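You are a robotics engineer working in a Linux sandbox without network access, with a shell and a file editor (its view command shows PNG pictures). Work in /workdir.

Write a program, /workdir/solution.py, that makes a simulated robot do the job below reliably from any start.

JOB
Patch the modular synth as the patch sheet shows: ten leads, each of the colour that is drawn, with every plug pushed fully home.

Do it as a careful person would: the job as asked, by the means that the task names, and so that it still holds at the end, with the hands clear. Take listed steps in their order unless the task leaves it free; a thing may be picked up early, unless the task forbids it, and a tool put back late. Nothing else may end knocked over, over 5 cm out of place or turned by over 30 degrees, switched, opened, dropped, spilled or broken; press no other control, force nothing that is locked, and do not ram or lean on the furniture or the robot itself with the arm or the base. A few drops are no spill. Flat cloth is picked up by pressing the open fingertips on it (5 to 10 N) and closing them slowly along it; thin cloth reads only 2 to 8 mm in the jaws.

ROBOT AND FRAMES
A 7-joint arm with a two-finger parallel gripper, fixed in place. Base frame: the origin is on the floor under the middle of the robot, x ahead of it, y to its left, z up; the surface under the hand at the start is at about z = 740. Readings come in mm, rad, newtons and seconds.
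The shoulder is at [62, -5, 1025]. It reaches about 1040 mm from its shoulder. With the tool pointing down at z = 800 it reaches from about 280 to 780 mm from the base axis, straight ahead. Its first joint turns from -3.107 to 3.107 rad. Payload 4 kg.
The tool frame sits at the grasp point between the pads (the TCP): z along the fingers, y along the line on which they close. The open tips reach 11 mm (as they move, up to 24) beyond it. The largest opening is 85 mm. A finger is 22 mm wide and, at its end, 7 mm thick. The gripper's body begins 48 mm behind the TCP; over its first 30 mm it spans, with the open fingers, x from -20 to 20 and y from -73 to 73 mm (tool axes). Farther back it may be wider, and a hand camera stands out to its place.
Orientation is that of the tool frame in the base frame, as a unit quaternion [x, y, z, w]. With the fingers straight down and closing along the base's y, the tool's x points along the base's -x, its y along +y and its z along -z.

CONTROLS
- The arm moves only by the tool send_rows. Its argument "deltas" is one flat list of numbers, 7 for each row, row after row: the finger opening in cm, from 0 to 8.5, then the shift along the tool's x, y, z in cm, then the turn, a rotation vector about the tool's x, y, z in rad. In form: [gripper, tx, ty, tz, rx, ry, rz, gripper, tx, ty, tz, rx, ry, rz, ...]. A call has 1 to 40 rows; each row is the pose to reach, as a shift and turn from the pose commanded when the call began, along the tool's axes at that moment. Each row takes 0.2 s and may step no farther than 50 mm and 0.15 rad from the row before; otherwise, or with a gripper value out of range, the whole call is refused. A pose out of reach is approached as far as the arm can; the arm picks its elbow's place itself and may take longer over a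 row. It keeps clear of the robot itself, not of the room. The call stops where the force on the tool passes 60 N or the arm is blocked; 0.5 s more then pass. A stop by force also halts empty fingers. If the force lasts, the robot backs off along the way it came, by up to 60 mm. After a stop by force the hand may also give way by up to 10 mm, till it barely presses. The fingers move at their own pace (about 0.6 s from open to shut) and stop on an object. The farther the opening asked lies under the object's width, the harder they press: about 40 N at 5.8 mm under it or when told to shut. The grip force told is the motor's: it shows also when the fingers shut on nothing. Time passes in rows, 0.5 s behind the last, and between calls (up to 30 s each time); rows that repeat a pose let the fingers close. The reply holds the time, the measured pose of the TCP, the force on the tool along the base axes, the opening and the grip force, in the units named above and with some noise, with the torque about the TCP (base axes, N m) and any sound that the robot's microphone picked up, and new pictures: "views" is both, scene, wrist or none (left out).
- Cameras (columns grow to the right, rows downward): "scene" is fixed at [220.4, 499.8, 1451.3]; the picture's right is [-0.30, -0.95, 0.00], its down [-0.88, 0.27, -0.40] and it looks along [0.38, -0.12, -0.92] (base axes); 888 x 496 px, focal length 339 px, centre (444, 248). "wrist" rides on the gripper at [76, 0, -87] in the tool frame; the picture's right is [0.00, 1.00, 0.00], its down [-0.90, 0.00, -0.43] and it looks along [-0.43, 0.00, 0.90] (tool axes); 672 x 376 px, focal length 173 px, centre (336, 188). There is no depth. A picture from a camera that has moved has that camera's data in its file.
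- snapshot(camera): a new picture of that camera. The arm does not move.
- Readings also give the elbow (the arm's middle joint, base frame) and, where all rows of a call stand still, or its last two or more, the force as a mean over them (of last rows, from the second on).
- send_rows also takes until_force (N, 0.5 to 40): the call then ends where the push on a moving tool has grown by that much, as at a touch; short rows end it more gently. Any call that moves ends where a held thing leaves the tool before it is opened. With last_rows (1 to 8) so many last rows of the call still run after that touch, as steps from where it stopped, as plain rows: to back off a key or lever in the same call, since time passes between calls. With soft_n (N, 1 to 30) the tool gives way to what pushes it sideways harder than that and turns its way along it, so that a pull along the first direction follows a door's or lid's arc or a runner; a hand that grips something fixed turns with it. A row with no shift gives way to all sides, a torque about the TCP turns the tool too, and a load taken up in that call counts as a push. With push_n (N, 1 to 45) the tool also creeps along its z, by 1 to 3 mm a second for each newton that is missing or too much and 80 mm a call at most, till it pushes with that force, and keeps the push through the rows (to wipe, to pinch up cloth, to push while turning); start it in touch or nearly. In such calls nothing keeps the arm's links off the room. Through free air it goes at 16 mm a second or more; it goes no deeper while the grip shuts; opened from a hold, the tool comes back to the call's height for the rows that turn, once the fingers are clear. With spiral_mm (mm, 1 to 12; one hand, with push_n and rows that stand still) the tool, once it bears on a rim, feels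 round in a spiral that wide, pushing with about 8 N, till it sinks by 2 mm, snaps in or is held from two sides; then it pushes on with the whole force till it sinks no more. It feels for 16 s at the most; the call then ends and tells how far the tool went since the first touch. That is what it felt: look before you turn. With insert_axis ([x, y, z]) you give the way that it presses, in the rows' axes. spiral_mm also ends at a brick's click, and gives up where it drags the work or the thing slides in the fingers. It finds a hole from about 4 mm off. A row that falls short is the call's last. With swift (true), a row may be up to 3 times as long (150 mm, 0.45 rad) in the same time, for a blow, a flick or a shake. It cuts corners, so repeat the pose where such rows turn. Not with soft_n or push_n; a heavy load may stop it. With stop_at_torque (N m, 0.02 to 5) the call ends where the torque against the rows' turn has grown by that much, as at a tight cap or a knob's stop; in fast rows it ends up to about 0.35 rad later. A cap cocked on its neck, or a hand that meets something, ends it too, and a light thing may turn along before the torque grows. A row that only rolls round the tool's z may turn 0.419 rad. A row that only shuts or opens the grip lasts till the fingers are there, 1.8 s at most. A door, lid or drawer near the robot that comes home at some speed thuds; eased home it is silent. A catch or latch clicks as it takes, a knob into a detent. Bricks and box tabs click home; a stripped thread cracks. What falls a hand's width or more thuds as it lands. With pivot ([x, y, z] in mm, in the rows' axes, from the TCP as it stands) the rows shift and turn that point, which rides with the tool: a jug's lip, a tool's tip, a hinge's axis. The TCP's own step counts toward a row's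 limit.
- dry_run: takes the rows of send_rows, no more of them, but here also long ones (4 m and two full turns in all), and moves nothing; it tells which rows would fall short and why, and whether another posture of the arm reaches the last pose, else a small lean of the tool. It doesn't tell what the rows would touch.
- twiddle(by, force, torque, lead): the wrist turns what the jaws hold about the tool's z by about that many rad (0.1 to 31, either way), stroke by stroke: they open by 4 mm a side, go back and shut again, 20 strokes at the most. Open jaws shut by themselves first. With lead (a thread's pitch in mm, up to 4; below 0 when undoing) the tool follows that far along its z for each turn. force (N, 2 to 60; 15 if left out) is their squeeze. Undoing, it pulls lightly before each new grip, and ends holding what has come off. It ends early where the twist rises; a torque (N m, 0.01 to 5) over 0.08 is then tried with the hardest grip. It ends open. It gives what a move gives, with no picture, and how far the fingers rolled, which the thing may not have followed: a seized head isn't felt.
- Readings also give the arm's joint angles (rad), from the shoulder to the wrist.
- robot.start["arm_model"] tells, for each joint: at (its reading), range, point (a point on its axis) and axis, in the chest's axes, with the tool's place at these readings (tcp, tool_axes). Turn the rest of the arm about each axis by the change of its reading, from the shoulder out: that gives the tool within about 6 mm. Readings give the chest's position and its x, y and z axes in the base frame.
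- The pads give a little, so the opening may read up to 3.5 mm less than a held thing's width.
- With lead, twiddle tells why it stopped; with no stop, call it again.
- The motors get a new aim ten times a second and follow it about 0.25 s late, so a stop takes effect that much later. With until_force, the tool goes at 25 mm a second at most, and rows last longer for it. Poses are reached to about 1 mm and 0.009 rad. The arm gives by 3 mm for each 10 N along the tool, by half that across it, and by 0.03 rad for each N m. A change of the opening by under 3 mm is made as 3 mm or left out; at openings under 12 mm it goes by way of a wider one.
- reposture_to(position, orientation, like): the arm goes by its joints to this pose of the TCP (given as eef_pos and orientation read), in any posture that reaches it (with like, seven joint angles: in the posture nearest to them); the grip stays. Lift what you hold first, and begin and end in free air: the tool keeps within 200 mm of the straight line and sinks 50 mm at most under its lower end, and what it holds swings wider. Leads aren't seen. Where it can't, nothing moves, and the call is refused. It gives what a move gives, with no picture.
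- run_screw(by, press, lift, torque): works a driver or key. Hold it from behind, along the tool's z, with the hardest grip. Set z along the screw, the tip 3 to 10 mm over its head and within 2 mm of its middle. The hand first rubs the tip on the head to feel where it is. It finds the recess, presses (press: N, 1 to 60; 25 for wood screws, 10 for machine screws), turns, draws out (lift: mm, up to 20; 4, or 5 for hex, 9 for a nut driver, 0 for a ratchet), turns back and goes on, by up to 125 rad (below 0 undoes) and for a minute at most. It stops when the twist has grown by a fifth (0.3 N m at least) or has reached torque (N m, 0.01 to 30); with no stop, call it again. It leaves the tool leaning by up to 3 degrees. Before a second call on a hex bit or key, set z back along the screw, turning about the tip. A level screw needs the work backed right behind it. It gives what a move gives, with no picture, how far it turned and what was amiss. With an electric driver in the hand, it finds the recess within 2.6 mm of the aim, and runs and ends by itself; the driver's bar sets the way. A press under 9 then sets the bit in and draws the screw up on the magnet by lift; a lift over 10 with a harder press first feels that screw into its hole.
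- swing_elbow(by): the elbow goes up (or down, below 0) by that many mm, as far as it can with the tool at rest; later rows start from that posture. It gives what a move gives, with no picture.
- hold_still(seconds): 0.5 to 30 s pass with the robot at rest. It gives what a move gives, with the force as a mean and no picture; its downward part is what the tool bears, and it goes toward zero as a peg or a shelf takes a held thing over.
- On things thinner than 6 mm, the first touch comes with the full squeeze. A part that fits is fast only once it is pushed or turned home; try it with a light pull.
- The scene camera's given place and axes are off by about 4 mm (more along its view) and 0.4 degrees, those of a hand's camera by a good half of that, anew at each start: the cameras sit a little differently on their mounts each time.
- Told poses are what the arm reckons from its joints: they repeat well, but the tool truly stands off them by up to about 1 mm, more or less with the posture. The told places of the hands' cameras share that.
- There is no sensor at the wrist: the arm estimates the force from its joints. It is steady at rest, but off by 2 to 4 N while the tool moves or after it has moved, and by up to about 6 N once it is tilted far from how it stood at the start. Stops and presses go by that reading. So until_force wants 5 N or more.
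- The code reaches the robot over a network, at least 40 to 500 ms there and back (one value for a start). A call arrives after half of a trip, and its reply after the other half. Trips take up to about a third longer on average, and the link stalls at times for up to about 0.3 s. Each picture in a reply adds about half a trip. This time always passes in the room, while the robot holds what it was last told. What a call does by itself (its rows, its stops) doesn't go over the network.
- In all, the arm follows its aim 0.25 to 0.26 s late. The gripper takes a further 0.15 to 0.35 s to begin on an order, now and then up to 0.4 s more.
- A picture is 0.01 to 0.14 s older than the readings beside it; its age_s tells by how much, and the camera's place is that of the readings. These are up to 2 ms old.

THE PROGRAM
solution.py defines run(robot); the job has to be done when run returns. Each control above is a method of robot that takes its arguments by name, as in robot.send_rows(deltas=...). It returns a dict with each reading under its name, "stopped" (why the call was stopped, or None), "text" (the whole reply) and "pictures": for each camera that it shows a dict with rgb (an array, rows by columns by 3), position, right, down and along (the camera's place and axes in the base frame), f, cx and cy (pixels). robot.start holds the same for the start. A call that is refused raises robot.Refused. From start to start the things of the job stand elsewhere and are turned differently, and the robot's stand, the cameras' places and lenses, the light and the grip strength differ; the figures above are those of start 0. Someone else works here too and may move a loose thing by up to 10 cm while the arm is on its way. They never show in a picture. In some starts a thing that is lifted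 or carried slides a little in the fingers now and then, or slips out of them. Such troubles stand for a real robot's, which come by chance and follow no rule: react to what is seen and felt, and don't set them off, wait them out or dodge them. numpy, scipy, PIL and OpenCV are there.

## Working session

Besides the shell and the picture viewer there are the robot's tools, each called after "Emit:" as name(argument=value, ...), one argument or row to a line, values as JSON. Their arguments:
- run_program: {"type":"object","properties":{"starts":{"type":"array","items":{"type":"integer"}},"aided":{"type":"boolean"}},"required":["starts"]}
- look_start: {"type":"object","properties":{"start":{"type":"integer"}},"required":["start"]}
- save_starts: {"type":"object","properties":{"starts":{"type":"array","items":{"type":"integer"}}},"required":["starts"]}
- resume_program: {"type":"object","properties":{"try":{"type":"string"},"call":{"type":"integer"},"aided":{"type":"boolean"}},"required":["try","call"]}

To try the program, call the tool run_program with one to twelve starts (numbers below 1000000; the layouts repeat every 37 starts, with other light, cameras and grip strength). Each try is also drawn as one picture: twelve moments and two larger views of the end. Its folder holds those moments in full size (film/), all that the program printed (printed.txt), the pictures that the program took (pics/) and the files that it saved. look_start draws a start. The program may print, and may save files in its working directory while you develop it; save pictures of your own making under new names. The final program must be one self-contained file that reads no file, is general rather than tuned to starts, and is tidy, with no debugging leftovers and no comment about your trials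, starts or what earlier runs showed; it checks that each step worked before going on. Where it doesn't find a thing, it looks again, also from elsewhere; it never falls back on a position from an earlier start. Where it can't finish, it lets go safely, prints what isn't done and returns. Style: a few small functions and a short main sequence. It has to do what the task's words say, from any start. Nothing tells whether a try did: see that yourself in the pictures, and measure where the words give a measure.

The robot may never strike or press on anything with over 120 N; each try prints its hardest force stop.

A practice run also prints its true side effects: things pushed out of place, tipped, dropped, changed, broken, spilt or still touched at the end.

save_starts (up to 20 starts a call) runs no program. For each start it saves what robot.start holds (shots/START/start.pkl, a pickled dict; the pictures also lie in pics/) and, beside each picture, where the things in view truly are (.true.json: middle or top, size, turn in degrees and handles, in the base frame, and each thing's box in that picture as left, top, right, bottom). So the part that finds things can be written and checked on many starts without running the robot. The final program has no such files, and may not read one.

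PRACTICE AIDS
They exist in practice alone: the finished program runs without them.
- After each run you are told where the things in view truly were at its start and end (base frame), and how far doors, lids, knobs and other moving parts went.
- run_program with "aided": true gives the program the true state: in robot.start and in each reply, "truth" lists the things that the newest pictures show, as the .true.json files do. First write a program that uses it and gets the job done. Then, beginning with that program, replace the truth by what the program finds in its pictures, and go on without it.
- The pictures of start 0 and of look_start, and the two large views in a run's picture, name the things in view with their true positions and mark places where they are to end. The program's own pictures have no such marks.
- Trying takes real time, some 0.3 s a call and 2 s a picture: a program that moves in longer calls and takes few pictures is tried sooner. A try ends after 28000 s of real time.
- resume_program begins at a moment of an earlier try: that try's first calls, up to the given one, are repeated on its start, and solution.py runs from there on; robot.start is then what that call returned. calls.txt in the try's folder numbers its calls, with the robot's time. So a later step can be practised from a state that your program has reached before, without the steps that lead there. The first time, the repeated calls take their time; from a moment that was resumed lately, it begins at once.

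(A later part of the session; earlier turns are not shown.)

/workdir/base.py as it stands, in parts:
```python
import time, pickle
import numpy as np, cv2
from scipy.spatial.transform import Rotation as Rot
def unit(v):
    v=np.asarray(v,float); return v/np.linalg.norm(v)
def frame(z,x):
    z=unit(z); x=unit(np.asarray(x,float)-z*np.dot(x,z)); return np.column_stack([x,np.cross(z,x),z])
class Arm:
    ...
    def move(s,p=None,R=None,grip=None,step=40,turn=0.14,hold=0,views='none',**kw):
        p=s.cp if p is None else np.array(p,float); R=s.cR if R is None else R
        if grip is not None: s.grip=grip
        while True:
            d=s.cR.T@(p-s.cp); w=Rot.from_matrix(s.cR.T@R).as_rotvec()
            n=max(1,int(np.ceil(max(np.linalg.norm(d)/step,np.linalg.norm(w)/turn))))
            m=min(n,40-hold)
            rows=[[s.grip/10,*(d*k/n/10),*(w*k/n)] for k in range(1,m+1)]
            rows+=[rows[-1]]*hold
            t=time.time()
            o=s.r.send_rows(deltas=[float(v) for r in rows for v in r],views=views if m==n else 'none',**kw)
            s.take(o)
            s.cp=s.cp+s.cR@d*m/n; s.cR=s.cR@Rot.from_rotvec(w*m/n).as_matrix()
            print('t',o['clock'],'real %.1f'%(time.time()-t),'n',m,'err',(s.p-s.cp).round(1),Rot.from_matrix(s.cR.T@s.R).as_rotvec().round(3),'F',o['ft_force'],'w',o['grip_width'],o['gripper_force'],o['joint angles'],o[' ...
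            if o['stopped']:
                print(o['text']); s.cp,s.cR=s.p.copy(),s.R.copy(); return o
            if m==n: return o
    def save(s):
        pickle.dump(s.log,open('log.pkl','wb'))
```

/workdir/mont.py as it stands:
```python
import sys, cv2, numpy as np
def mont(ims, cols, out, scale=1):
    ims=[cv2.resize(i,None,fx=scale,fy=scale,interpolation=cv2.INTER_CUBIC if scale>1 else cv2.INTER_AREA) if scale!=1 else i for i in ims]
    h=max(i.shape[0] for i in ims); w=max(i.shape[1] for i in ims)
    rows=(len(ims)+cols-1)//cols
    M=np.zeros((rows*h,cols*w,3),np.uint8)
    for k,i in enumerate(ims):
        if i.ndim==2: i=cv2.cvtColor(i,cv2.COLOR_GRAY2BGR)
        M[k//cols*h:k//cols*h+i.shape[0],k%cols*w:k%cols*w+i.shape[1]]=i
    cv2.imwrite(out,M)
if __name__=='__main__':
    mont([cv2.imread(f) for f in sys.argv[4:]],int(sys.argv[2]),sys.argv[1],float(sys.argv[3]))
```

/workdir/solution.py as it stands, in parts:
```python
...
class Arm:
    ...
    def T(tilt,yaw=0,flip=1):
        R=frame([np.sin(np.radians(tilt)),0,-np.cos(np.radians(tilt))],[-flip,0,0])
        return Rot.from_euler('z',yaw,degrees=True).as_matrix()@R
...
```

View /workdir/v/a.png

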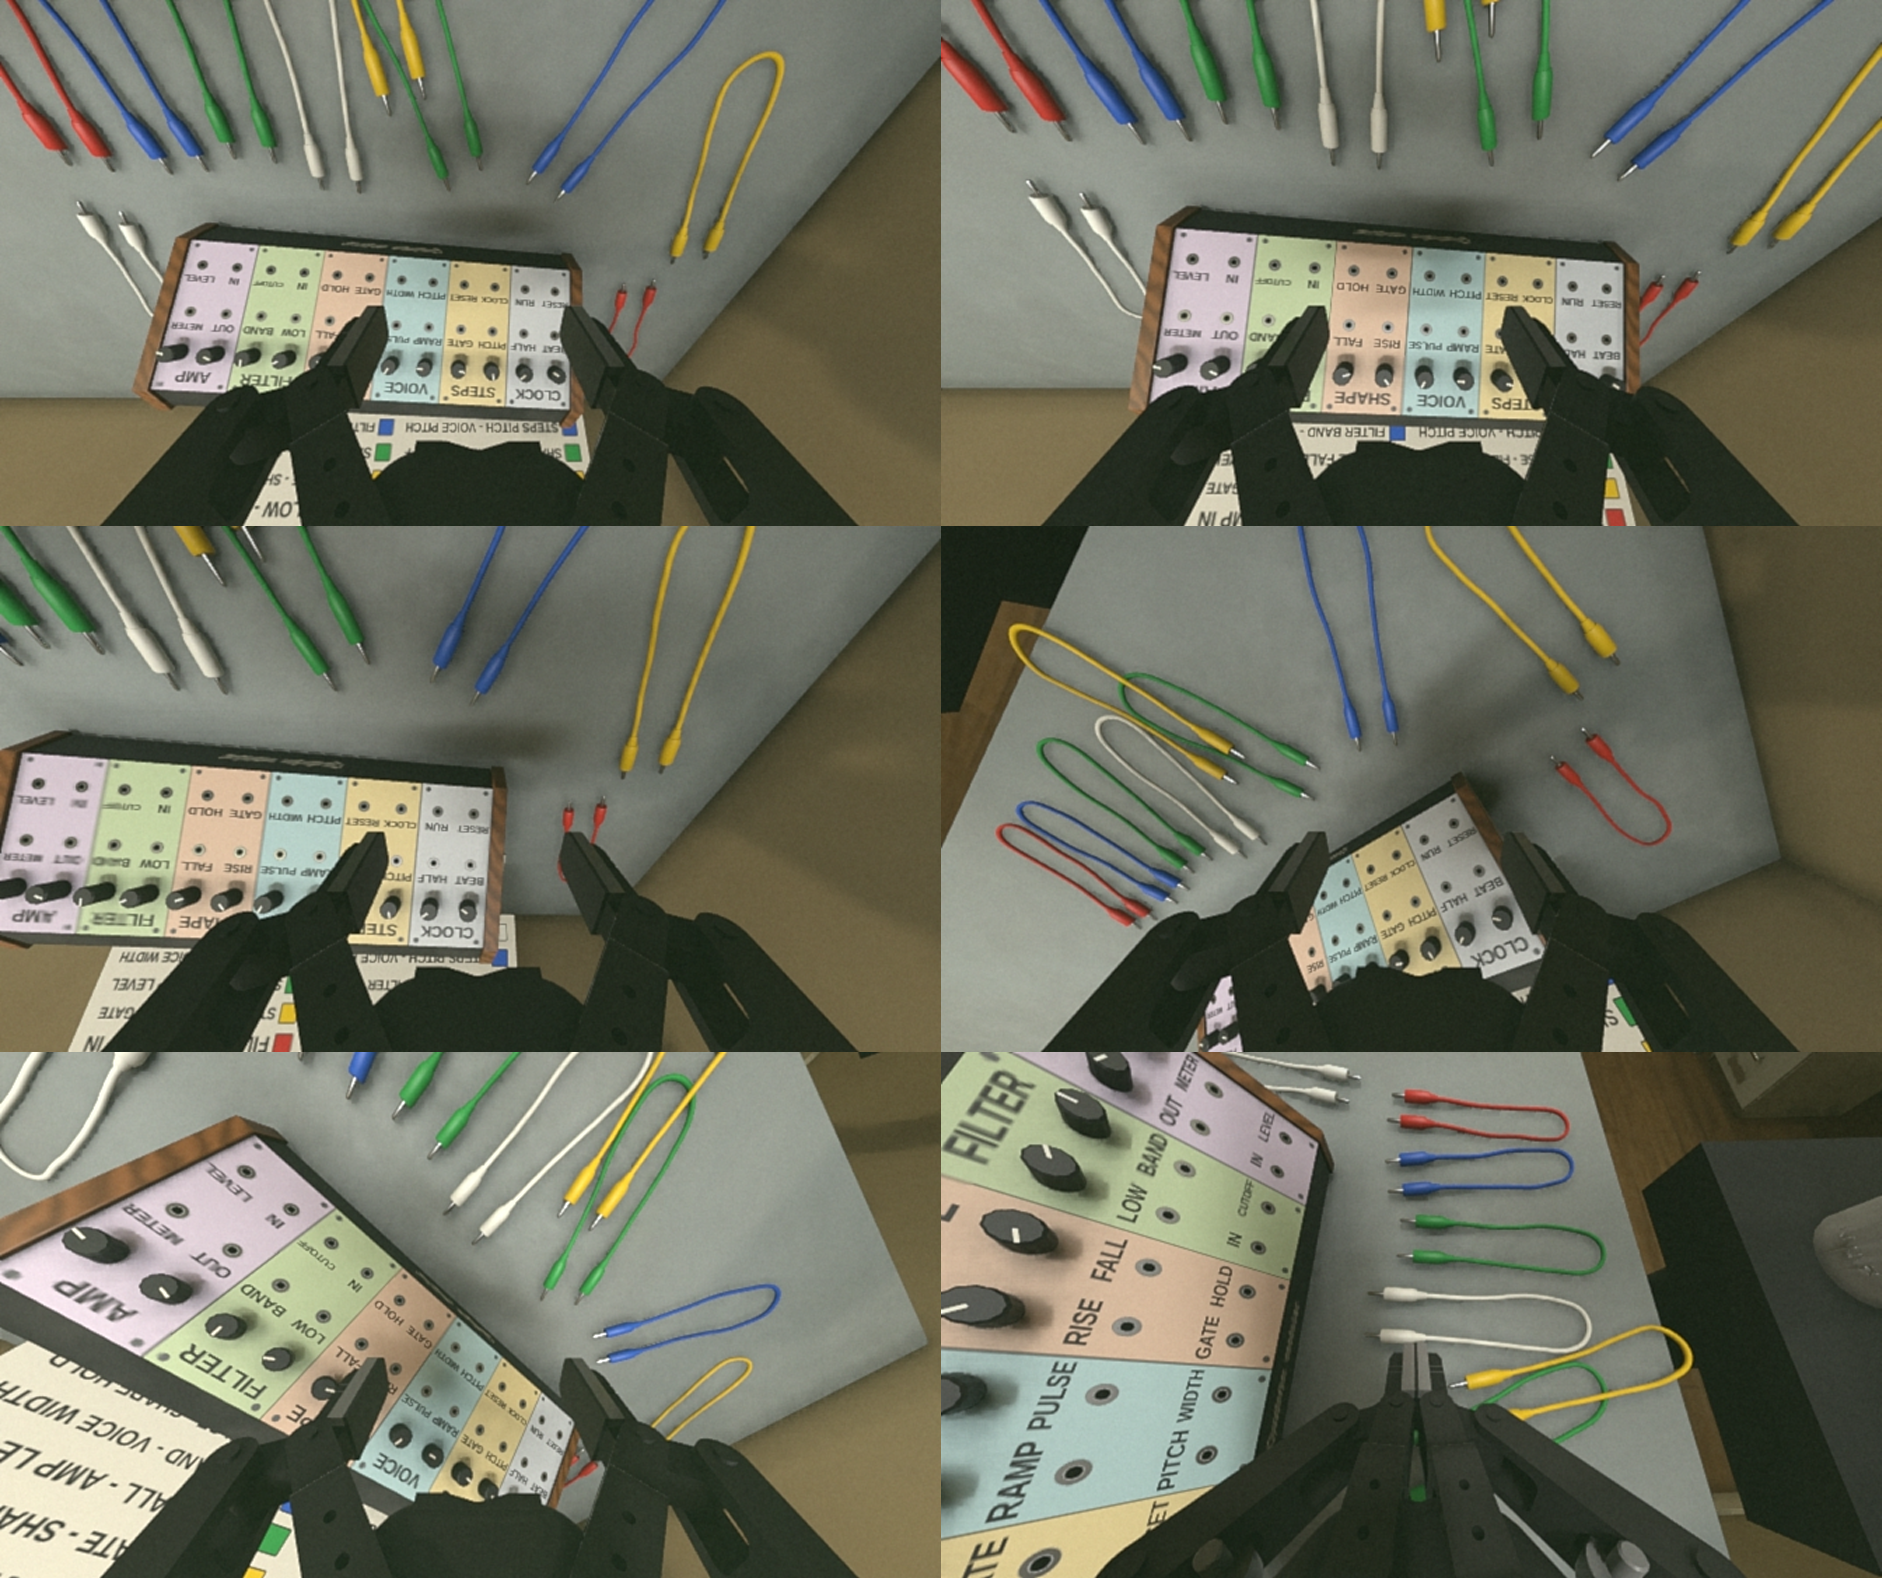

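```bash
cd /workdir; cat > fit0.py <<'E'
import pickle,cv2,numpy as np
from scipy.optimize import least_squares
from scipy.spatial.transform import Rotation as Rot
from mont import mont
L=pickle.load(open('runs/004_start1/log.pkl','rb'))
obs={2:[(0,11,202,264),(0,0,554,291),(1,11,190,311),(0,6,369,277)],
3:[(0,11,1192-941,259),(0,0,1606-941,301),(1,11,1184-941,315),(1,0,1607-941,339)],
4:[(0,11,38,783-526),(0,0,471,799-526),(1,0,470,864-526),(1,11,25,839-526)],
6:[(0,11,246,1171-1052),(1,11,176,1210-1052),(0,0,546,1448-1052)],
14:[(0,11,1285-941,1138-1052),(1,11,1214-941,1089-1052),(1,4,1074-941,1472-1052),(0,4,1206-941,1455-1052)]}
def axes(yaw,sl):
    u=np.array([np.sin(yaw),-np.cos(yaw),0]); f=np.array([np.cos(yaw),np.sin(yaw),0])
    v=f*np.cos(sl)+np.array([0,0,np.sin(sl)]); return u,v,np.cross(u,v)
def jack(x,r,c):
    u,v,n=axes(x[3],x[4]); return x[:3]+u*((c//2-2.5)*x[5]+(c%2-.5)*x[6])+v*r*x[7]
def proj(pic,P,x):
    R=np.array([pic['right'],pic['down'],pic['along']])
    q=(np.atleast_2d(P)-pic['position'])@R.T
    q=Rot.from_rotvec(x[11:14]).apply(q-x[8:11])
    return q[:,:2]/q[:,2:]*pic['f']*(1+x[14])+[pic['cx']-.5,pic['cy']-.5]
O=[(i,r,c,(a+.5)/1.4-.5,(b+.5)/1.4-.5) for i in obs for r,c,a,b in obs[i]]
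def res(x,O):
    return np.concatenate([proj(L[i]['pictures']['wrist'],jack(x,r,c),x)[0]-[a,b] for i,r,c,a,b in O]+[x[8:11]/20,x[11:14]/.04,[x[14]*1000]])
x=least_squares(res,np.r_[580,150,780,0,.9,50,25,40,np.zeros(7)],args=(O,)).x
print(x.round(3),np.abs(res(x,O)).max())
for it in range(3):
    O=[]
    for i in (1,2,3,4,5,6,7,8,10,11,12,14):
        pic=L[i]['pictures']['wrist']; g=pic['rgb'].astype(np.float32).mean(2); u,v,n=axes(x[3],x[4])
        for r in (0,1):
            for c in range(12):
                J=jack(x,r,c); s=np.arange(-24,25)*.25
                G=J+s[None,:,None]*u+s[:,None,None]*v
                px=proj(pic,G.reshape(-1,3),x).reshape(49,49,2).astype(np.float32)
                if px.min()<2 or px[...,0].max()>668 or px[...,1].max()>372: continue
                P=cv2.remap(g,px[...,0],px[...,1],cv2.INTER_CUBIC)
                rr=np.hypot(*np.meshgrid(s,s))
                ring=P[(rr>5)&(rr<6)]
                if np.percentile(ring,10)<110 or P[rr<2].min()>0.65*ring.mean(): continue
                w=np.clip(P[rr<2.5].min()+(ring.mean()-P[rr<2.5].min())*.4-P,0,None)*(rr<4)
                cu,cv_=(w*s[None]).sum()/w.sum(),(w*s[:,None]).sum()/w.sum()
                O.append((i,r,c,*proj(pic,J+cu*u+cv_*v,x)[0]))
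    x=least_squares(res,x,args=(O,),loss='soft_l1',f_scale=.3).x
    print(len(O),x.round(3),np.degrees(x[3:5]),np.median(np.abs(res(x,O))))
pickle.dump(x,open('x1.pkl','wb'))
u,v,n=axes(x[3],x[4])
ims=[]
for i in (3,14):
    U,V=np.meshgrid(np.arange(-180,180,.25),np.arange(120,-50,-.25))
    G=x[:3]+U[...,None]*u+V[...,None]*v
    px=proj(L[i]['pictures']['wrist'],G.reshape(-1,3),x).reshape(*U.shape,2).astype(np.float32)
    ims.append(cv2.remap(L[i]['pictures']['wrist']['rgb'][...,::-1],px[...,0],px[...,1],cv2.INTER_CUBIC))
mont(ims,1,'v/a.png')
E
python3 fit0.py
```

```text
[ 5.58431e+02  7.64010e+01  7.88143e+02 -6.20000e-02  7.92000e-01
  5.99990e+01  3.26640e+01  4.16770e+01 -4.89500e+00 -2.97500e+00
  3.33800e+00 -1.00000e-02 -1.30000e-02  3.30000e-02  0.00000e+00] 9.278586885373528
83 [ 5.56597e+02  7.80810e+01  7.91395e+02 -9.20000e-02  7.85000e-01
  5.99720e+01  3.01540e+01  4.19420e+01 -1.89200e+00 -1.71200e+00
  2.73100e+00  0.00000e+00  0.00000e+00  5.00000e-03 -0.00000e+00] [-5.26443774 44.97169615] 0.10547140233438768
216 [ 5.56478e+02  7.81380e+01  7.91528e+02 -9.20000e-02  7.84000e-01
  5.99410e+01  2.99680e+01  4.19730e+01 -1.99300e+00 -1.47300e+00
  2.68500e+00 -1.00000e-03 -0.00000e+00  4.00000e-03 -0.00000e+00] [-5.27999545 44.94565331] 0.11635006530559622
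216 [ 5.56477e+02  7.81410e+01  7.91533e+02 -9.20000e-02  7.84000e-01
  5.99400e+01  2.99670e+01  4.19730e+01 -1.99300e+00 -1.46800e+00
  2.67900e+00 -1.00000e-03 -0.00000e+00  4.00000e-03 -0.00000e+00] [-5.2802954  44.94441136] 0.11414524681816829
```

View /workdir/v/a.png

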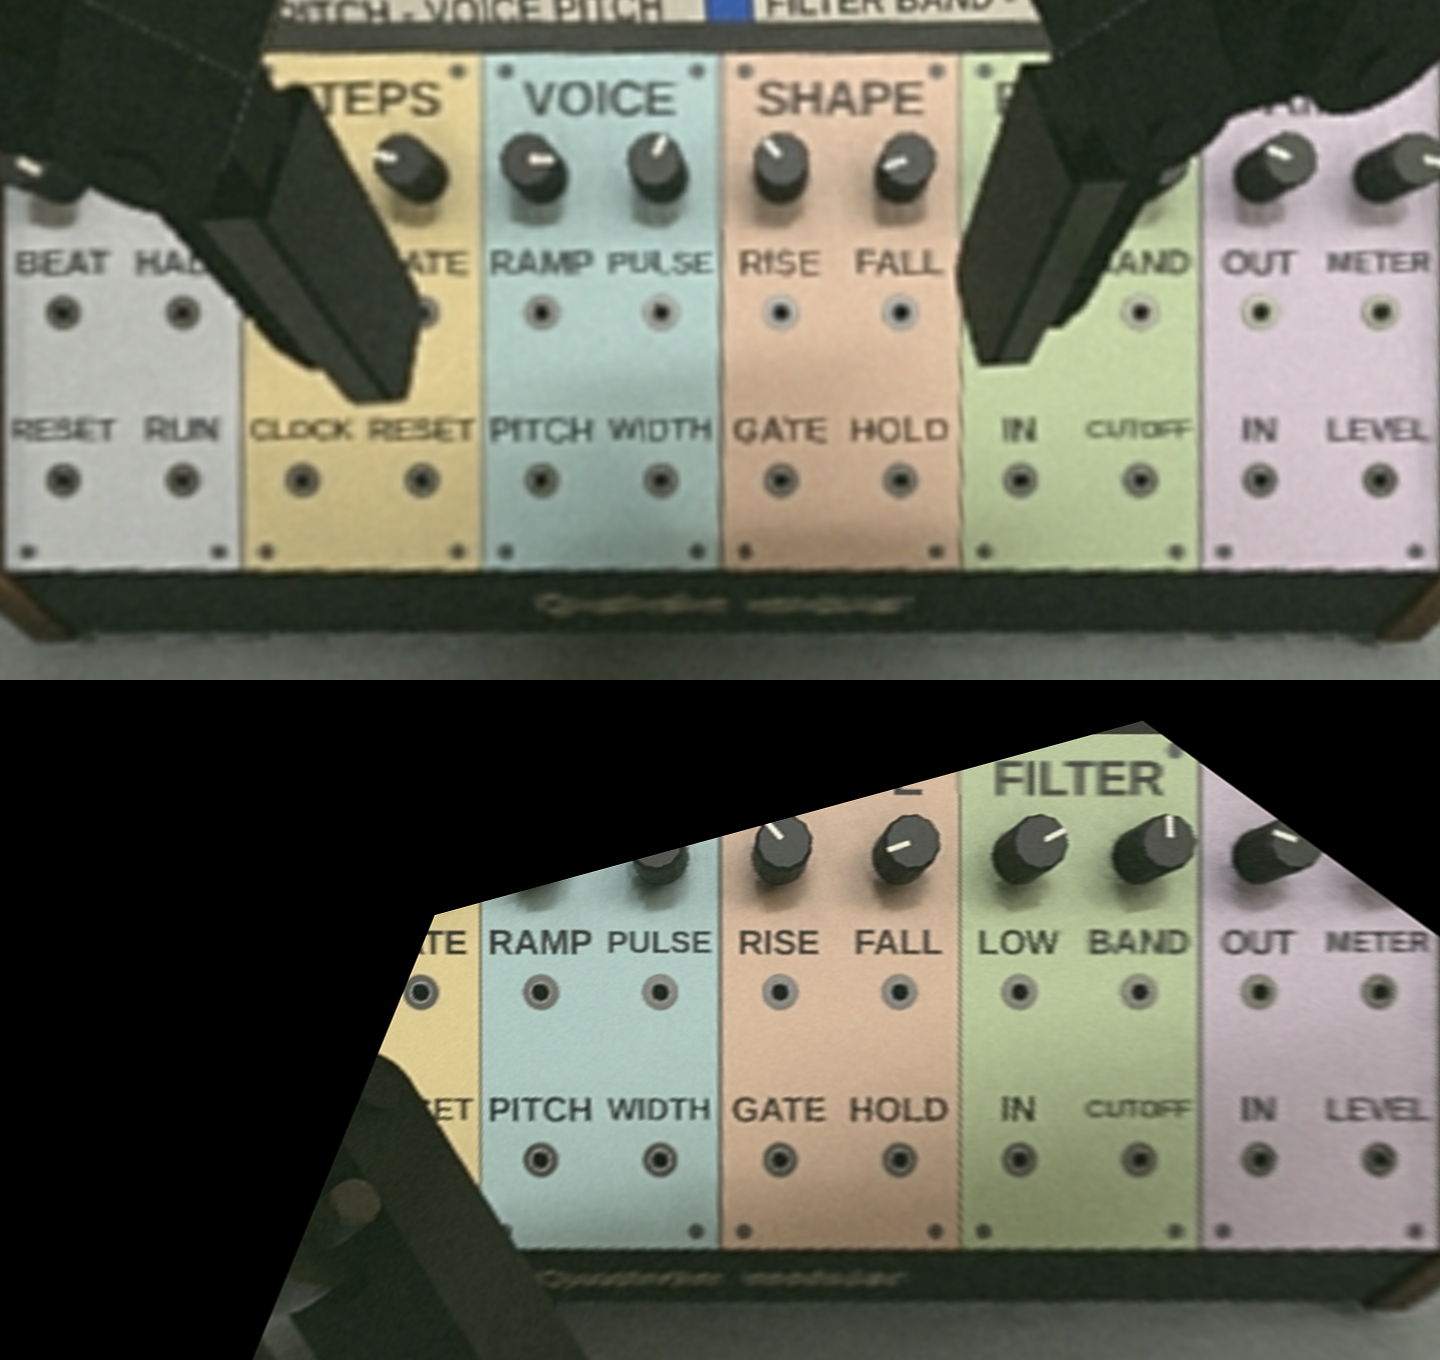

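```bash
cd /workdir; cat > t1.py <<'E'
import pickle,cv2,numpy as np
from scipy.spatial.transform import Rotation as Rot
from mont import mont
L=pickle.load(open('runs/004_start1/log.pkl','rb')); x=pickle.load(open('x1.pkl','rb'))
def proj(pic,P,x):
    R=np.array([pic['right'],pic['down'],pic['along']])
    q=(np.atleast_2d(P)-pic['position'])@R.T
    q=Rot.from_rotvec(x[11:14]).apply(q-x[8:11])
    return q[:,:2]/q[:,2:]*pic['f']*(1+x[14])+[pic['cx']-.5,pic['cy']-.5]
ims=[]
for i in (3,14):
    X,Y=np.meshgrid(np.arange(380,500,1/6),np.arange(70,-70,-1/6))
    G=np.stack([X,Y,0*X+745.5],-1)
    px=proj(L[i]['pictures']['wrist'],G.reshape(-1,3),x).reshape(*X.shape,2).astype(np.float32)
    im=cv2.remap(L[i]['pictures']['wrist']['rgb'][...,::-1],px[...,0],px[...,1],cv2.INTER_CUBIC)
    for k in range(0,720,60): im[:,k][::4]=0
    ims.append(im)
mont(ims,2,'v/a.png')
mont([L[i]['pictures']['scene']['rgb'][0:330,0:440,::-1] for i in (0,14)],2,'v/b.png',2)
E
python3 t1.py
```

```text
(no output)
```

View /workdir/v/a.png

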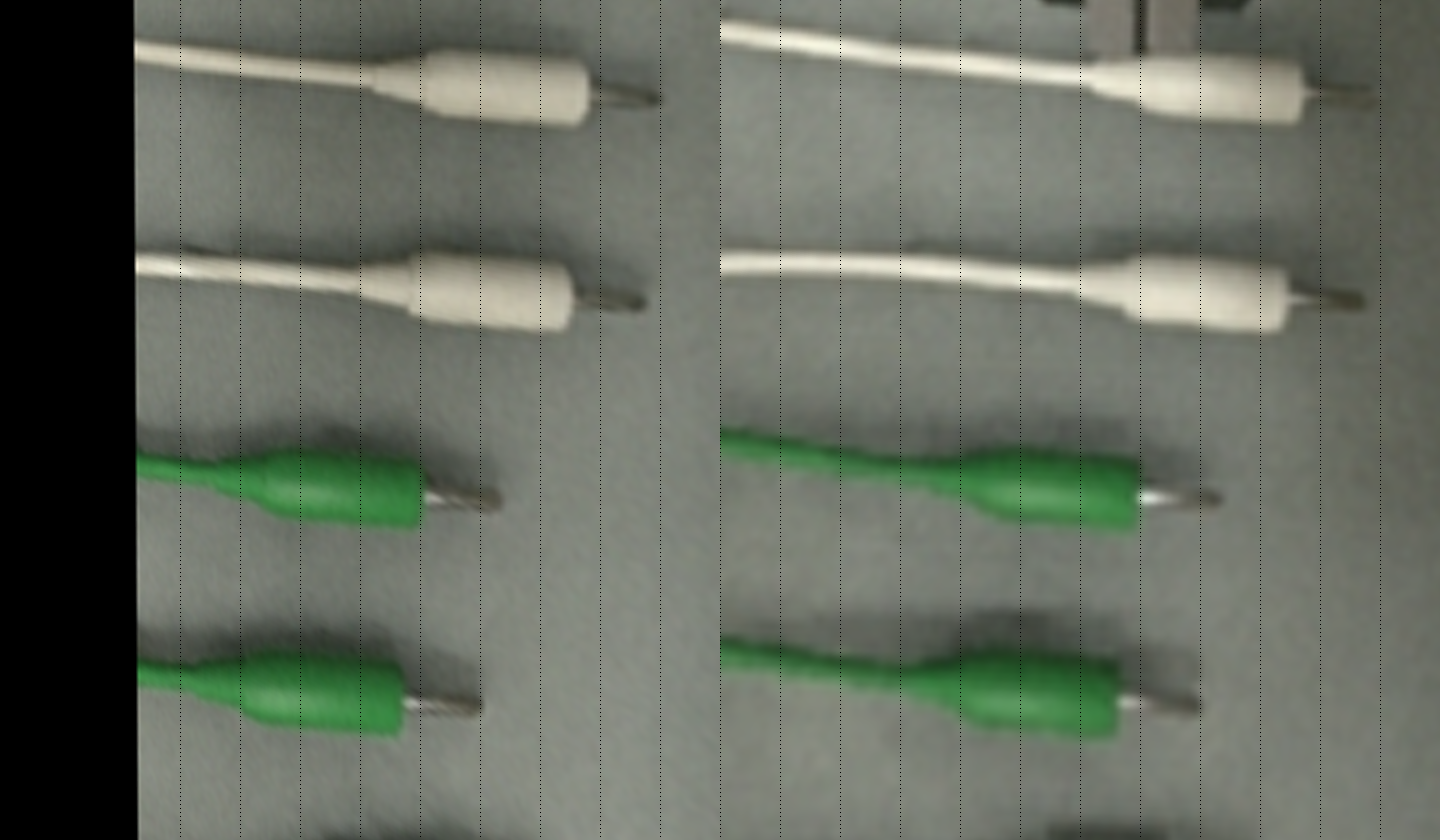

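View /workdir/v/b.png

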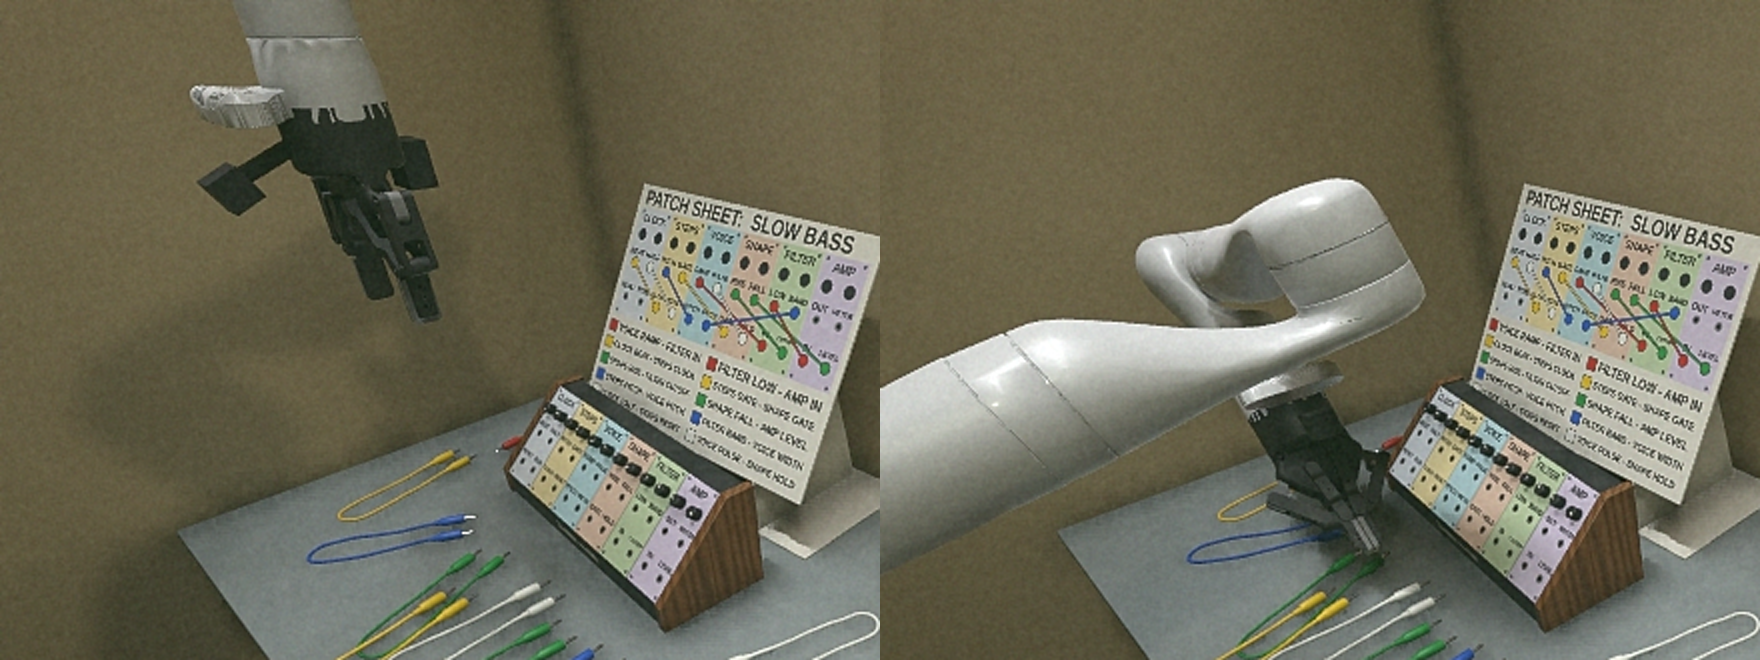

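```bash
cd /workdir; cat > exp.py <<'E'
K=np.array([0,0,1.])
def pickR(yaw,tilt):
    d=np.array([np.cos(yaw),np.sin(yaw),0]); return frame(np.sin(tilt)*d-np.cos(tilt)*K,d+K*.01)
yaw=np.radians(-5.28); F=np.array([np.cos(yaw),np.sin(yaw),0]); U=np.cross(F,K); V=unit(F+K); N=unit(K-F)
def jack(r,c): return np.array([556.48,78.14,791.5])+U*(c-5.5)*30+V*42*r
r_=np.radians
E
cat base.py exp.py > solution.py; cat >> solution.py <<'E'
def run(robot):
    a=Arm(robot)
    a.move([450,150,1000],pickR(r_(180+80),0))
    a.move([480,230,950],pickR(r_(-10),0),views='both')
    a.move([500,220,790],pickR(0,0),grip=11)
    for t in (0,45):
        a.move([500,220,785],pickR(r_(-40),r_(t)),hold=2)
        a.move([500,220,755],until_force=6,step=2); 
        print(robot.hold_still(seconds=0.5)['text'])
        a.move([500,220,800])
    ph=r_(45); R=pickR(r_(12),ph); d=np.array([np.cos(r_(12)),np.sin(r_(12)),0])
    tip=np.array([548,381,745.5])+24*d
    corner=R@[-11,0,24]
    P=tip-33*d-corner; P[2]=741-corner[2]
    a.move(P+[0,0,60],R,grip=26,views='wrist')
    a.move(P,step=20,hold=1,views='wrist')
    a.move(grip=0,views='both')
    tt=R.T@(tip-P); print('tip in tool',tt)
    a.move(P+[0,0,60],step=20,views='both')
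    R2=pickR(yaw,ph-r_(45)); J=jack(0,2)
    a.move(J+40*N-R2@tt+[0,0,20],R2,step=25,views='both')
    a.move(J+4*N-R2@tt,step=15,hold=1,views='both')
    for k in range(10):
        a.move(a.cp-2*N,hold=2,views='wrist' if k%3==0 else 'none')
        if np.dot(a.o['ft_force'],N)>30: break
    print(a.o['text'])
    a.move(grip=17,views='both')
    a.move(a.cp+[0,0,50],views='both')
    a.move([470,250,900],views='both')
    a.save()
E
```

```text
(no output)
```

Emit:
run_program(
  starts=[1],
  aided=true,
)

```text
start 1: the program ran to its end; ended at 49 s after 30 calls; force stops 0; side effects: none; picture: runs/005_start1/film.png
truly, at the start (base frame, mm): yellow patch lead middle [308.0, 83.0, 744.0]; yellow patch plug middle [394.0, 117.0, 746.0], turned 101.0 degrees; yellow patch plug middle [404.0, 89.0, 745.0], turned 100.0 degrees; blue patch lead middle [356.0, -104.0, 743.0]; blue patch plug middle [447.0, -81.0, 745.0], turned 94.0 degrees; blue patch plug middle [449.0, -114.0, 745.0], turned 94.0 degrees; yellow patch lead middle [453.0, 379.0, 743.0]; yellow patch plug middle [541.0, 414.0, 745.0], turned 101.0 degrees; yellow patch plug middle [548.0, 381.0, 745.0], turned 102.0 degrees; red patch lead middle [711.0, 381.0, 743.0]; red patch plug middle [617.0, 380.0, 745.0], turned 101.0 degrees; red patch plug middle [623.0, 347.0, 745.0], turned 101.0 degrees; green patch lead middle [346.0, -20.0, 743.0]; green patch plug middle [440.0, -12.0, 745.0], turned 84.0 degrees; green patch plug middle [437.0, -46.0, 745.0], turned 84.0 degrees; green patch lead middle [369.0, 113.0, 743.0]
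truly, at the end (base frame, mm): yellow patch lead middle [308.0, 83.0, 744.0]; yellow patch plug middle [394.0, 117.0, 746.0], turned 101.0 degrees; yellow patch plug middle [404.0, 89.0, 745.0], turned 100.0 degrees; blue patch lead middle [356.0, -104.0, 743.0]; blue patch plug middle [447.0, -81.0, 745.0], turned 94.0 degrees; blue patch plug middle [449.0, -114.0, 745.0], turned 94.0 degrees; yellow patch lead middle [453.0, 379.0, 743.0]; yellow patch plug middle [541.0, 414.0, 745.0], turned 101.0 degrees; yellow patch plug middle [548.0, 381.0, 745.0], turned 102.0 degrees; red patch plug middle [617.0, 380.0, 745.0], turned 101.0 degrees; green patch lead middle [346.0, -20.0, 743.0]; green patch plug middle [440.0, -12.0, 745.0], turned 84.0 degrees; green patch plug middle [437.0, -46.0, 745.0], turned 84.0 degrees; green patch lead middle [369.0, 113.0, 743.0]; green patch plug middle [446.0, 160.0, 745.0], turned 106.0 degrees; green patch plug middle [465.0, 129.0, 745.0], turned 109.0 degrees
.059, 2.365] None
t 34.0 real 0.6 n 1 err [-235.2   91.7   96.6] [ 1.300e-02 -1.000e-03  2.455e+00] F [1.3, -1.3, -1.0] w 0.0 25.9 [0.065, 0.517, -1.087, 1.89, 0.536, 1.054, 2.363] None
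t 35.2 real 0.7 n 1 err [-237.7   91.    97. ] [ 1.300e-02 -1.000e-03  2.455e+00] F [1.4, -1.6, -0.9] w 0.0 26.3 [0.065, 0.517, -1.086, 1.895, 0.536, 1.049, 2.36] None
t 36.4 real 1.0 n 1 err [-240.4   90.1   96.7] [ 1.300e-02 -1.000e-03  2.455e+00] F [1.4, -1.8, -1.3] w 0.0 26.0 [0.063, 0.515, -1.086, 1.902, 0.538, 1.044, 2.358] None
t 37.7 real 0.7 n 1 err [-242.4   89.9   97.3] [ 1.300e-02 -1.000e-03  2.455e+00] F [1.0, -2.3, -0.8] w 0.0 26.1 [0.063, 0.515, -1.086, 1.908, 0.538, 1.038, 2.356] None
t 39.0 real 0.5 n 1 err [-245.4   89.1   96.9] [ 1.300e-02 -1.000e-03  2.455e+00] F [0.7, -2.5, -0.8] w 0.0 25.8 [0.063, 0.515, -1.086, 1.915, 0.539, 1.033, 2.353] None
t 40.2 real 1.1 n 1 err [-247.6   88.2   97.1] [ 1.300e-02 -1.000e-03  2.455e+00] F [0.7, -2.1, -0.6] w 0.0 25.3 [0.063, 0.513, -1.084, 1.922, 0.541, 1.026, 2.349] None
t 41.5 real 0.6 n 1 err [-250.6   87.7   96.8] [ 1.300e-02 -1.000e-03  2.455e+00] F [0.2, -1.6, -0.9] w 0.0 25.2 [0.063, 0.513, -1.084, 1.929, 0.543, 1.021, 2.346] None
t 42.8 real 0.8 n 1 err [-253.    87.    97.2] [ 1.300e-02 -1.000e-03  2.455e+00] F [0.9, -1.0, -0.9] w 0.0 25.6 [0.063, 0.511, -1.084, 1.934, 0.543, 1.016, 2.344] None
t 44.0 real 0.9 n 1 err [-255.6   86.2   97. ] [ 1.300e-02 -1.000e-03  2.455e+00] F [0.4, -1.0, -0.7] w 0.0 25.9 [0.061, 0.511, -1.084, 1.941, 0.545, 1.009, 2.34] None
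clock: 44.0
eef_pos: [306.4, 269.3, 921.3]
orientation: [-0.293, 0.956, 0.0, 0.005]
ft_force: [0.4, -1.0, -0.7]
mean force: [0.47, -0.94, -0.61]
torque: [0.23, 0.06, 0.11]
grip_width: 0.0
gripper_force: 25.9
joint angles: [0.061, 0.511, -1.084, 1.941, 0.545, 1.009, 2.34]
elbow: [261.1, 3.9, 1394.9]
joints allow a turn about the tool's z of: [6.109, -1.396]
chest position: [-0.0, -0.1, 1024.9]
chest axes: [[1.0, 0.0, 0.0], [0.0, 1.0, 0.0], [0.0, 0.0, 1.0]]
t 45.3 real 1.2 n 1 err [-255.6   86.2   97.1] [ 1.300e-02 -1.000e-03  2.455e+00] F [0.5, -1.0, -0.6] w 16.7 0.1 [0.061, 0.511, -1.084, 1.941, 0.545, 1.009, 2.34] None
t 46.5 real 1.2 n 2 err [-256.1   86.2   97.6] [ 1.300e-02 -1.000e-03  2.455e+00] F [-0.1, -1.2, 0.1] w 16.7 0.0 [-0.01, 0.442, -1.166, 1.848, 0.456, 1.143, 2.423] None
t 48.6 real 1.6 n 3 err [-51.5  26.6  99. ] [ 1.300e-02 -1.000e-03  2.455e+00] F [-0.6, -1.5, -0.4] w 16.7 0.1 [0.012, 0.602, -1.084, 1.518, 0.546, 1.342, 2.592] None
```

```bash
cd /workdir; d=$(ls -d runs/* | tail -1); echo $d; grep -v "^chest\|^elbow\|^joint\|^orient\|^gri" $d/printed.txt | cut -c1-210
```

```text
runs/005_start1
t 2.6 real 1.1 n 10 err [0.  0.1 0.1] [ 0.003 -0.003 -0.   ] F [-0.5, -1.1, 0.7] w 85.1 0.1 [-0.319, 1.204, -2.03, 1.627, 1.147, 1.97, 3.058] None
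t 3.4 real 1.6 n 12 err [-29.7 -76.8  47.9] [0.002 0.002 1.525] F [-0.7, -1.3, 0.5] w 85.1 0.0 [-0.276, 1.262, -2.094, 1.625, 1.194, 2.049, 3.058] None
t 5.3 real 0.7 n 5 err [-56.  -77.6 122.4] [0.002 0.002 1.615] F [-2.1, -1.3, 0.0] w 11.2 0.0 [-0.29, 1.471, -2.094, 1.813, 1.326, 2.049, 3.058] None
t 7.3 real 0.8 n 5 err [-55.5 -77.6 122.7] [0.004 0.003 1.607] F [0.0, -1.6, 0.4] w 11.2 0.1 [-0.401, 1.229, -1.801, 1.817, 1.185, 1.702, 2.498] None
t 11.0 real 1.4 n 15 err [-55.7 -77.6 122.5] [0.004 0.006 1.607] F [0.9, -1.6, 2.2] w 11.2 0.1 [-0.401, 1.271, -1.752, 1.859, 1.234, 1.656, 2.48] None
clock: 12.1
eef_pos: [444.2, 142.4, 877.6]
ft_force: [1.0, -1.7, 2.1]
mean force: [0.93, -1.62, 2.13]
torque: [0.27, 0.2, -0.05]
t 13.1 real 0.5 n 2 err [-56.1 -77.7 122.8] [0.008 0.002 1.607] F [-0.3, -2.4, -1.6] w 11.2 0.1 [-0.405, 1.206, -1.822, 1.799, 1.161, 1.717, 2.508] None
t 15.5 real 1.1 n 6 err [-55.8 -77.3 123. ] [-1.138 -0.005  1.147] F [-0.3, -2.1, 0.7] w 11.2 0.1 [0.138, 1.119, -0.951, 1.126, 0.726, 2.049, 2.944] None
t 19.1 real 1.3 n 15 err [-55.9 -77.6 122.6] [-1.136 -0.004  1.146] F [0.1, -2.1, 1.6] w 11.2 0.0 [0.138, 1.161, -0.937, 1.15, 0.745, 1.997, 2.932] None
clock: 20.2
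eef_pos: [444.2, 142.5, 877.8]
ft_force: [0.1, -2.1, 1.6]
mean force: [0.03, -2.11, 1.6]
torque: [0.29, -0.16, 0.03]
t 21.3 real 0.4 n 2 err [-55.9 -77.4 122.9] [-1.135 -0.006  1.147] F [-1.1, -2.3, 0.4] w 11.2 0.1 [0.159, 1.073, -0.885, 1.115, 0.679, 2.046, 2.988] None
t 22.6 real 1.0 n 7 err [ -76.6 -237.8   98.2] [-1.728  0.004  1.743] F [-1.3, -0.9, 1.4] w 25.9 0.1 [0.18, 1.068, -0.864, 1.105, 0.717, 2.053, 3.061] None
t 24.1 real 1.1 n 3 err [ -75.9 -237.1   97.5] [-1.73   0.004  1.741] F [0.7, -3.5, 1.4] w 25.9 0.0 [0.182, 1.15, -0.838, 1.145, 0.749, 1.95, 3.03] None
t 25.6 real 1.6 n 1 err [ -75.9 -237.2   97.6] [-1.73   0.003  1.744] F [0.7, -3.5, 1.3] w 0.0 26.2 [0.182, 1.15, -0.838, 1.145, 0.749, 1.948, 3.03] None
tip in tool [1.55165043e+01 1.04906990e-14 4.41525433e+01]
t 27.0 real 1.3 n 3 err [ -75.9 -237.8   98.5] [-1.726  0.002  1.746] F [0.1, -3.1, -1.2] w 0.0 26.0 [0.182, 1.065, -0.859, 1.103, 0.714, 2.049, 3.065] None
t 29.5 real 2.1 n 8 err [-185.   104.8   97.4] [1.300e-02 2.000e-03 2.457e+00] F [-1.0, -1.6, -0.9] w 0.0 25.7 [0.065, 0.508, -1.11, 1.717, 0.492, 1.218, 2.435] None
t 31.3 real 1.5 n 4 err [-230.2   93.1   96.8] [ 1.300e-02 -1.000e-03  2.455e+00] F [-0.3, -1.3, -0.4] w 0.0 26.3 [0.066, 0.518, -1.087, 1.876, 0.534, 1.066, 2.368] None
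t 32.7 real 1.0 n 1 err [-232.7   92.4   96.9] [ 1.300e-02 -1.000e-03  2.455e+00] F [0.4, -1.5, -0.5] w 0.0 25.8 [0.065, 0.517, -1.087, 1.883, 0.534, 1.059, 2.365] None
t 34.0 real 0.6 n 1 err [-235.2   91.7   96.6] [ 1.300e-02 -1.000e-03  2.455e+00] F [1.3, -1.3, -1.0] w 0.0 25.9 [0.065, 0.517, -1.087, 1.89, 0.536, 1.054, 2.363] None
t 35.2 real 0.7 n 1 err [-237.7   91.    97. ] [ 1.300e-02 -1.000e-03  2.455e+00] F [1.4, -1.6, -0.9] w 0.0 26.3 [0.065, 0.517, -1.086, 1.895, 0.536, 1.049, 2.36] None
t 36.4 real 1.0 n 1 err [-240.4   90.1   96.7] [ 1.300e-02 -1.000e-03  2.455e+00] F [1.4, -1.8, -1.3] w 0.0 26.0 [0.063, 0.515, -1.086, 1.902, 0.538, 1.044, 2.358] None
t 37.7 real 0.7 n 1 err [-242.4   89.9   97.3] [ 1.300e-02 -1.000e-03  2.455e+00] F [1.0, -2.3, -0.8] w 0.0 26.1 [0.063, 0.515, -1.086, 1.908, 0.538, 1.038, 2.356] None
t 39.0 real 0.5 n 1 err [-245.4   89.1   96.9] [ 1.300e-02 -1.000e-03  2.455e+00] F [0.7, -2.5, -0.8] w 0.0 25.8 [0.063, 0.515, -1.086, 1.915, 0.539, 1.033, 2.353] None
t 40.2 real 1.1 n 1 err [-247.6   88.2   97.1] [ 1.300e-02 -1.000e-03  2.455e+00] F [0.7, -2.1, -0.6] w 0.0 25.3 [0.063, 0.513, -1.084, 1.922, 0.541, 1.026, 2.349] None
t 41.5 real 0.6 n 1 err [-250.6   87.7   96.8] [ 1.300e-02 -1.000e-03  2.455e+00] F [0.2, -1.6, -0.9] w 0.0 25.2 [0.063, 0.513, -1.084, 1.929, 0.543, 1.021, 2.346] None
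t 42.8 real 0.8 n 1 err [-253.    87.    97.2] [ 1.300e-02 -1.000e-03  2.455e+00] F [0.9, -1.0, -0.9] w 0.0 25.6 [0.063, 0.511, -1.084, 1.934, 0.543, 1.016, 2.344] None
t 44.0 real 0.9 n 1 err [-255.6   86.2   97. ] [ 1.300e-02 -1.000e-03  2.455e+00] F [0.4, -1.0, -0.7] w 0.0 25.9 [0.061, 0.511, -1.084, 1.941, 0.545, 1.009, 2.34] None
clock: 44.0
eef_pos: [306.4, 269.3, 921.3]
ft_force: [0.4, -1.0, -0.7]
mean force: [0.47, -0.94, -0.61]
torque: [0.23, 0.06, 0.11]
t 45.3 real 1.2 n 1 err [-255.6   86.2   97.1] [ 1.300e-02 -1.000e-03  2.455e+00] F [0.5, -1.0, -0.6] w 16.7 0.1 [0.061, 0.511, -1.084, 1.941, 0.545, 1.009, 2.34] None
t 46.5 real 1.2 n 2 err [-256.1   86.2   97.6] [ 1.300e-02 -1.000e-03  2.455e+00] F [-0.1, -1.2, 0.1] w 16.7 0.0 [-0.01, 0.442, -1.166, 1.848, 0.456, 1.143, 2.423] None
t 48.6 real 1.6 n 3 err [-51.5  26.6  99. ] [ 1.300e-02 -1.000e-03  2.455e+00] F [-0.6, -1.5, -0.4] w 16.7 0.1 [0.012, 0.602, -1.084, 1.518, 0.546, 1.342, 2.592] None
```

```bash
cd /workdir; python3 - <<'E'
s=open('base.py').read()
s=s.replace("import time, pickle","import time, pickle\n_f=open('dbg.txt','w')\ndef print(*a):\n    _f.write(' '.join(str(x) for x in a)+'\\n'); _f.flush()")
s=s.replace("            if o['stopped']:\n","            if np.linalg.norm(s.p-s.cp)>15 and not o['stopped']: s.save(); raise RuntimeError('short')\n            if o['stopped']:\n")
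s=s.replace("print('t',o['clock'],","print(len(s.log)-1,'t',o['clock'],")
s=s.replace("print(o['text']);","print(o['stopped'],s.p);")
open('base.py','w').write(s)
s=open('solution.py').read()
s=s[s.index('def run'):].replace("pickR(r_(180+80),0)","pickR(r_(90),0)").replace("print(robot.hold_still(seconds=0.5)['text'])","o=robot.hold_still(seconds=0.5); print(o['eef_pos'],o['mean force'])")
open('solution.py','w').write(open('base.py').read()+open('exp.py').read()+s)
E
```

```text
(no output)
```

Emit:
run_program(
  starts=[1],
  aided=true,
)

```text
start 1: the program ran to its end; ended at 52 s after 30 calls; force stops 0; side effects: none; picture: runs/006_start1/film.png
truly, at the start (base frame, mm): yellow patch lead middle [308.0, 83.0, 744.0]; yellow patch plug middle [394.0, 117.0, 746.0], turned 101.0 degrees; yellow patch plug middle [404.0, 89.0, 745.0], turned 100.0 degrees; blue patch lead middle [356.0, -104.0, 743.0]; blue patch plug middle [447.0, -81.0, 745.0], turned 94.0 degrees; blue patch plug middle [449.0, -114.0, 745.0], turned 94.0 degrees; yellow patch lead middle [453.0, 379.0, 743.0]; yellow patch plug middle [541.0, 414.0, 745.0], turned 101.0 degrees; yellow patch plug middle [548.0, 381.0, 745.0], turned 102.0 degrees; red patch lead middle [711.0, 381.0, 743.0]; red patch plug middle [617.0, 380.0, 745.0], turned 101.0 degrees; red patch plug middle [623.0, 347.0, 745.0], turned 101.0 degrees; green patch lead middle [346.0, -20.0, 743.0]; green patch plug middle [440.0, -12.0, 745.0], turned 84.0 degrees; green patch plug middle [437.0, -46.0, 745.0], turned 84.0 degrees; green patch lead middle [369.0, 113.0, 743.0]
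truly, at the end (base frame, mm): yellow patch lead middle [308.0, 83.0, 744.0]; yellow patch plug middle [394.0, 117.0, 746.0], turned 101.0 degrees; yellow patch plug middle [404.0, 89.0, 745.0], turned 100.0 degrees; blue patch lead middle [356.0, -104.0, 743.0]; blue patch plug middle [447.0, -81.0, 745.0], turned 94.0 degrees; blue patch plug middle [449.0, -114.0, 745.0], turned 94.0 degrees; yellow patch lead middle [456.0, 205.0, 797.0]; yellow patch plug middle [489.0, 304.0, 748.0], turned 154.0 degrees; yellow patch plug middle [556.0, 182.0, 801.0], turned 85.0 degrees; red patch lead middle [711.0, 381.0, 743.0]; red patch plug middle [617.0, 380.0, 745.0], turned 101.0 degrees; red patch plug middle [623.0, 347.0, 745.0], turned 101.0 degrees; green patch lead middle [346.0, -20.0, 743.0]; green patch plug middle [440.0, -12.0, 745.0], turned 84.0 degrees; green patch plug middle [437.0, -46.0, 745.0], turned 84.0 degrees; green patch lead middle [369.0, 113.0, 743.0]
```

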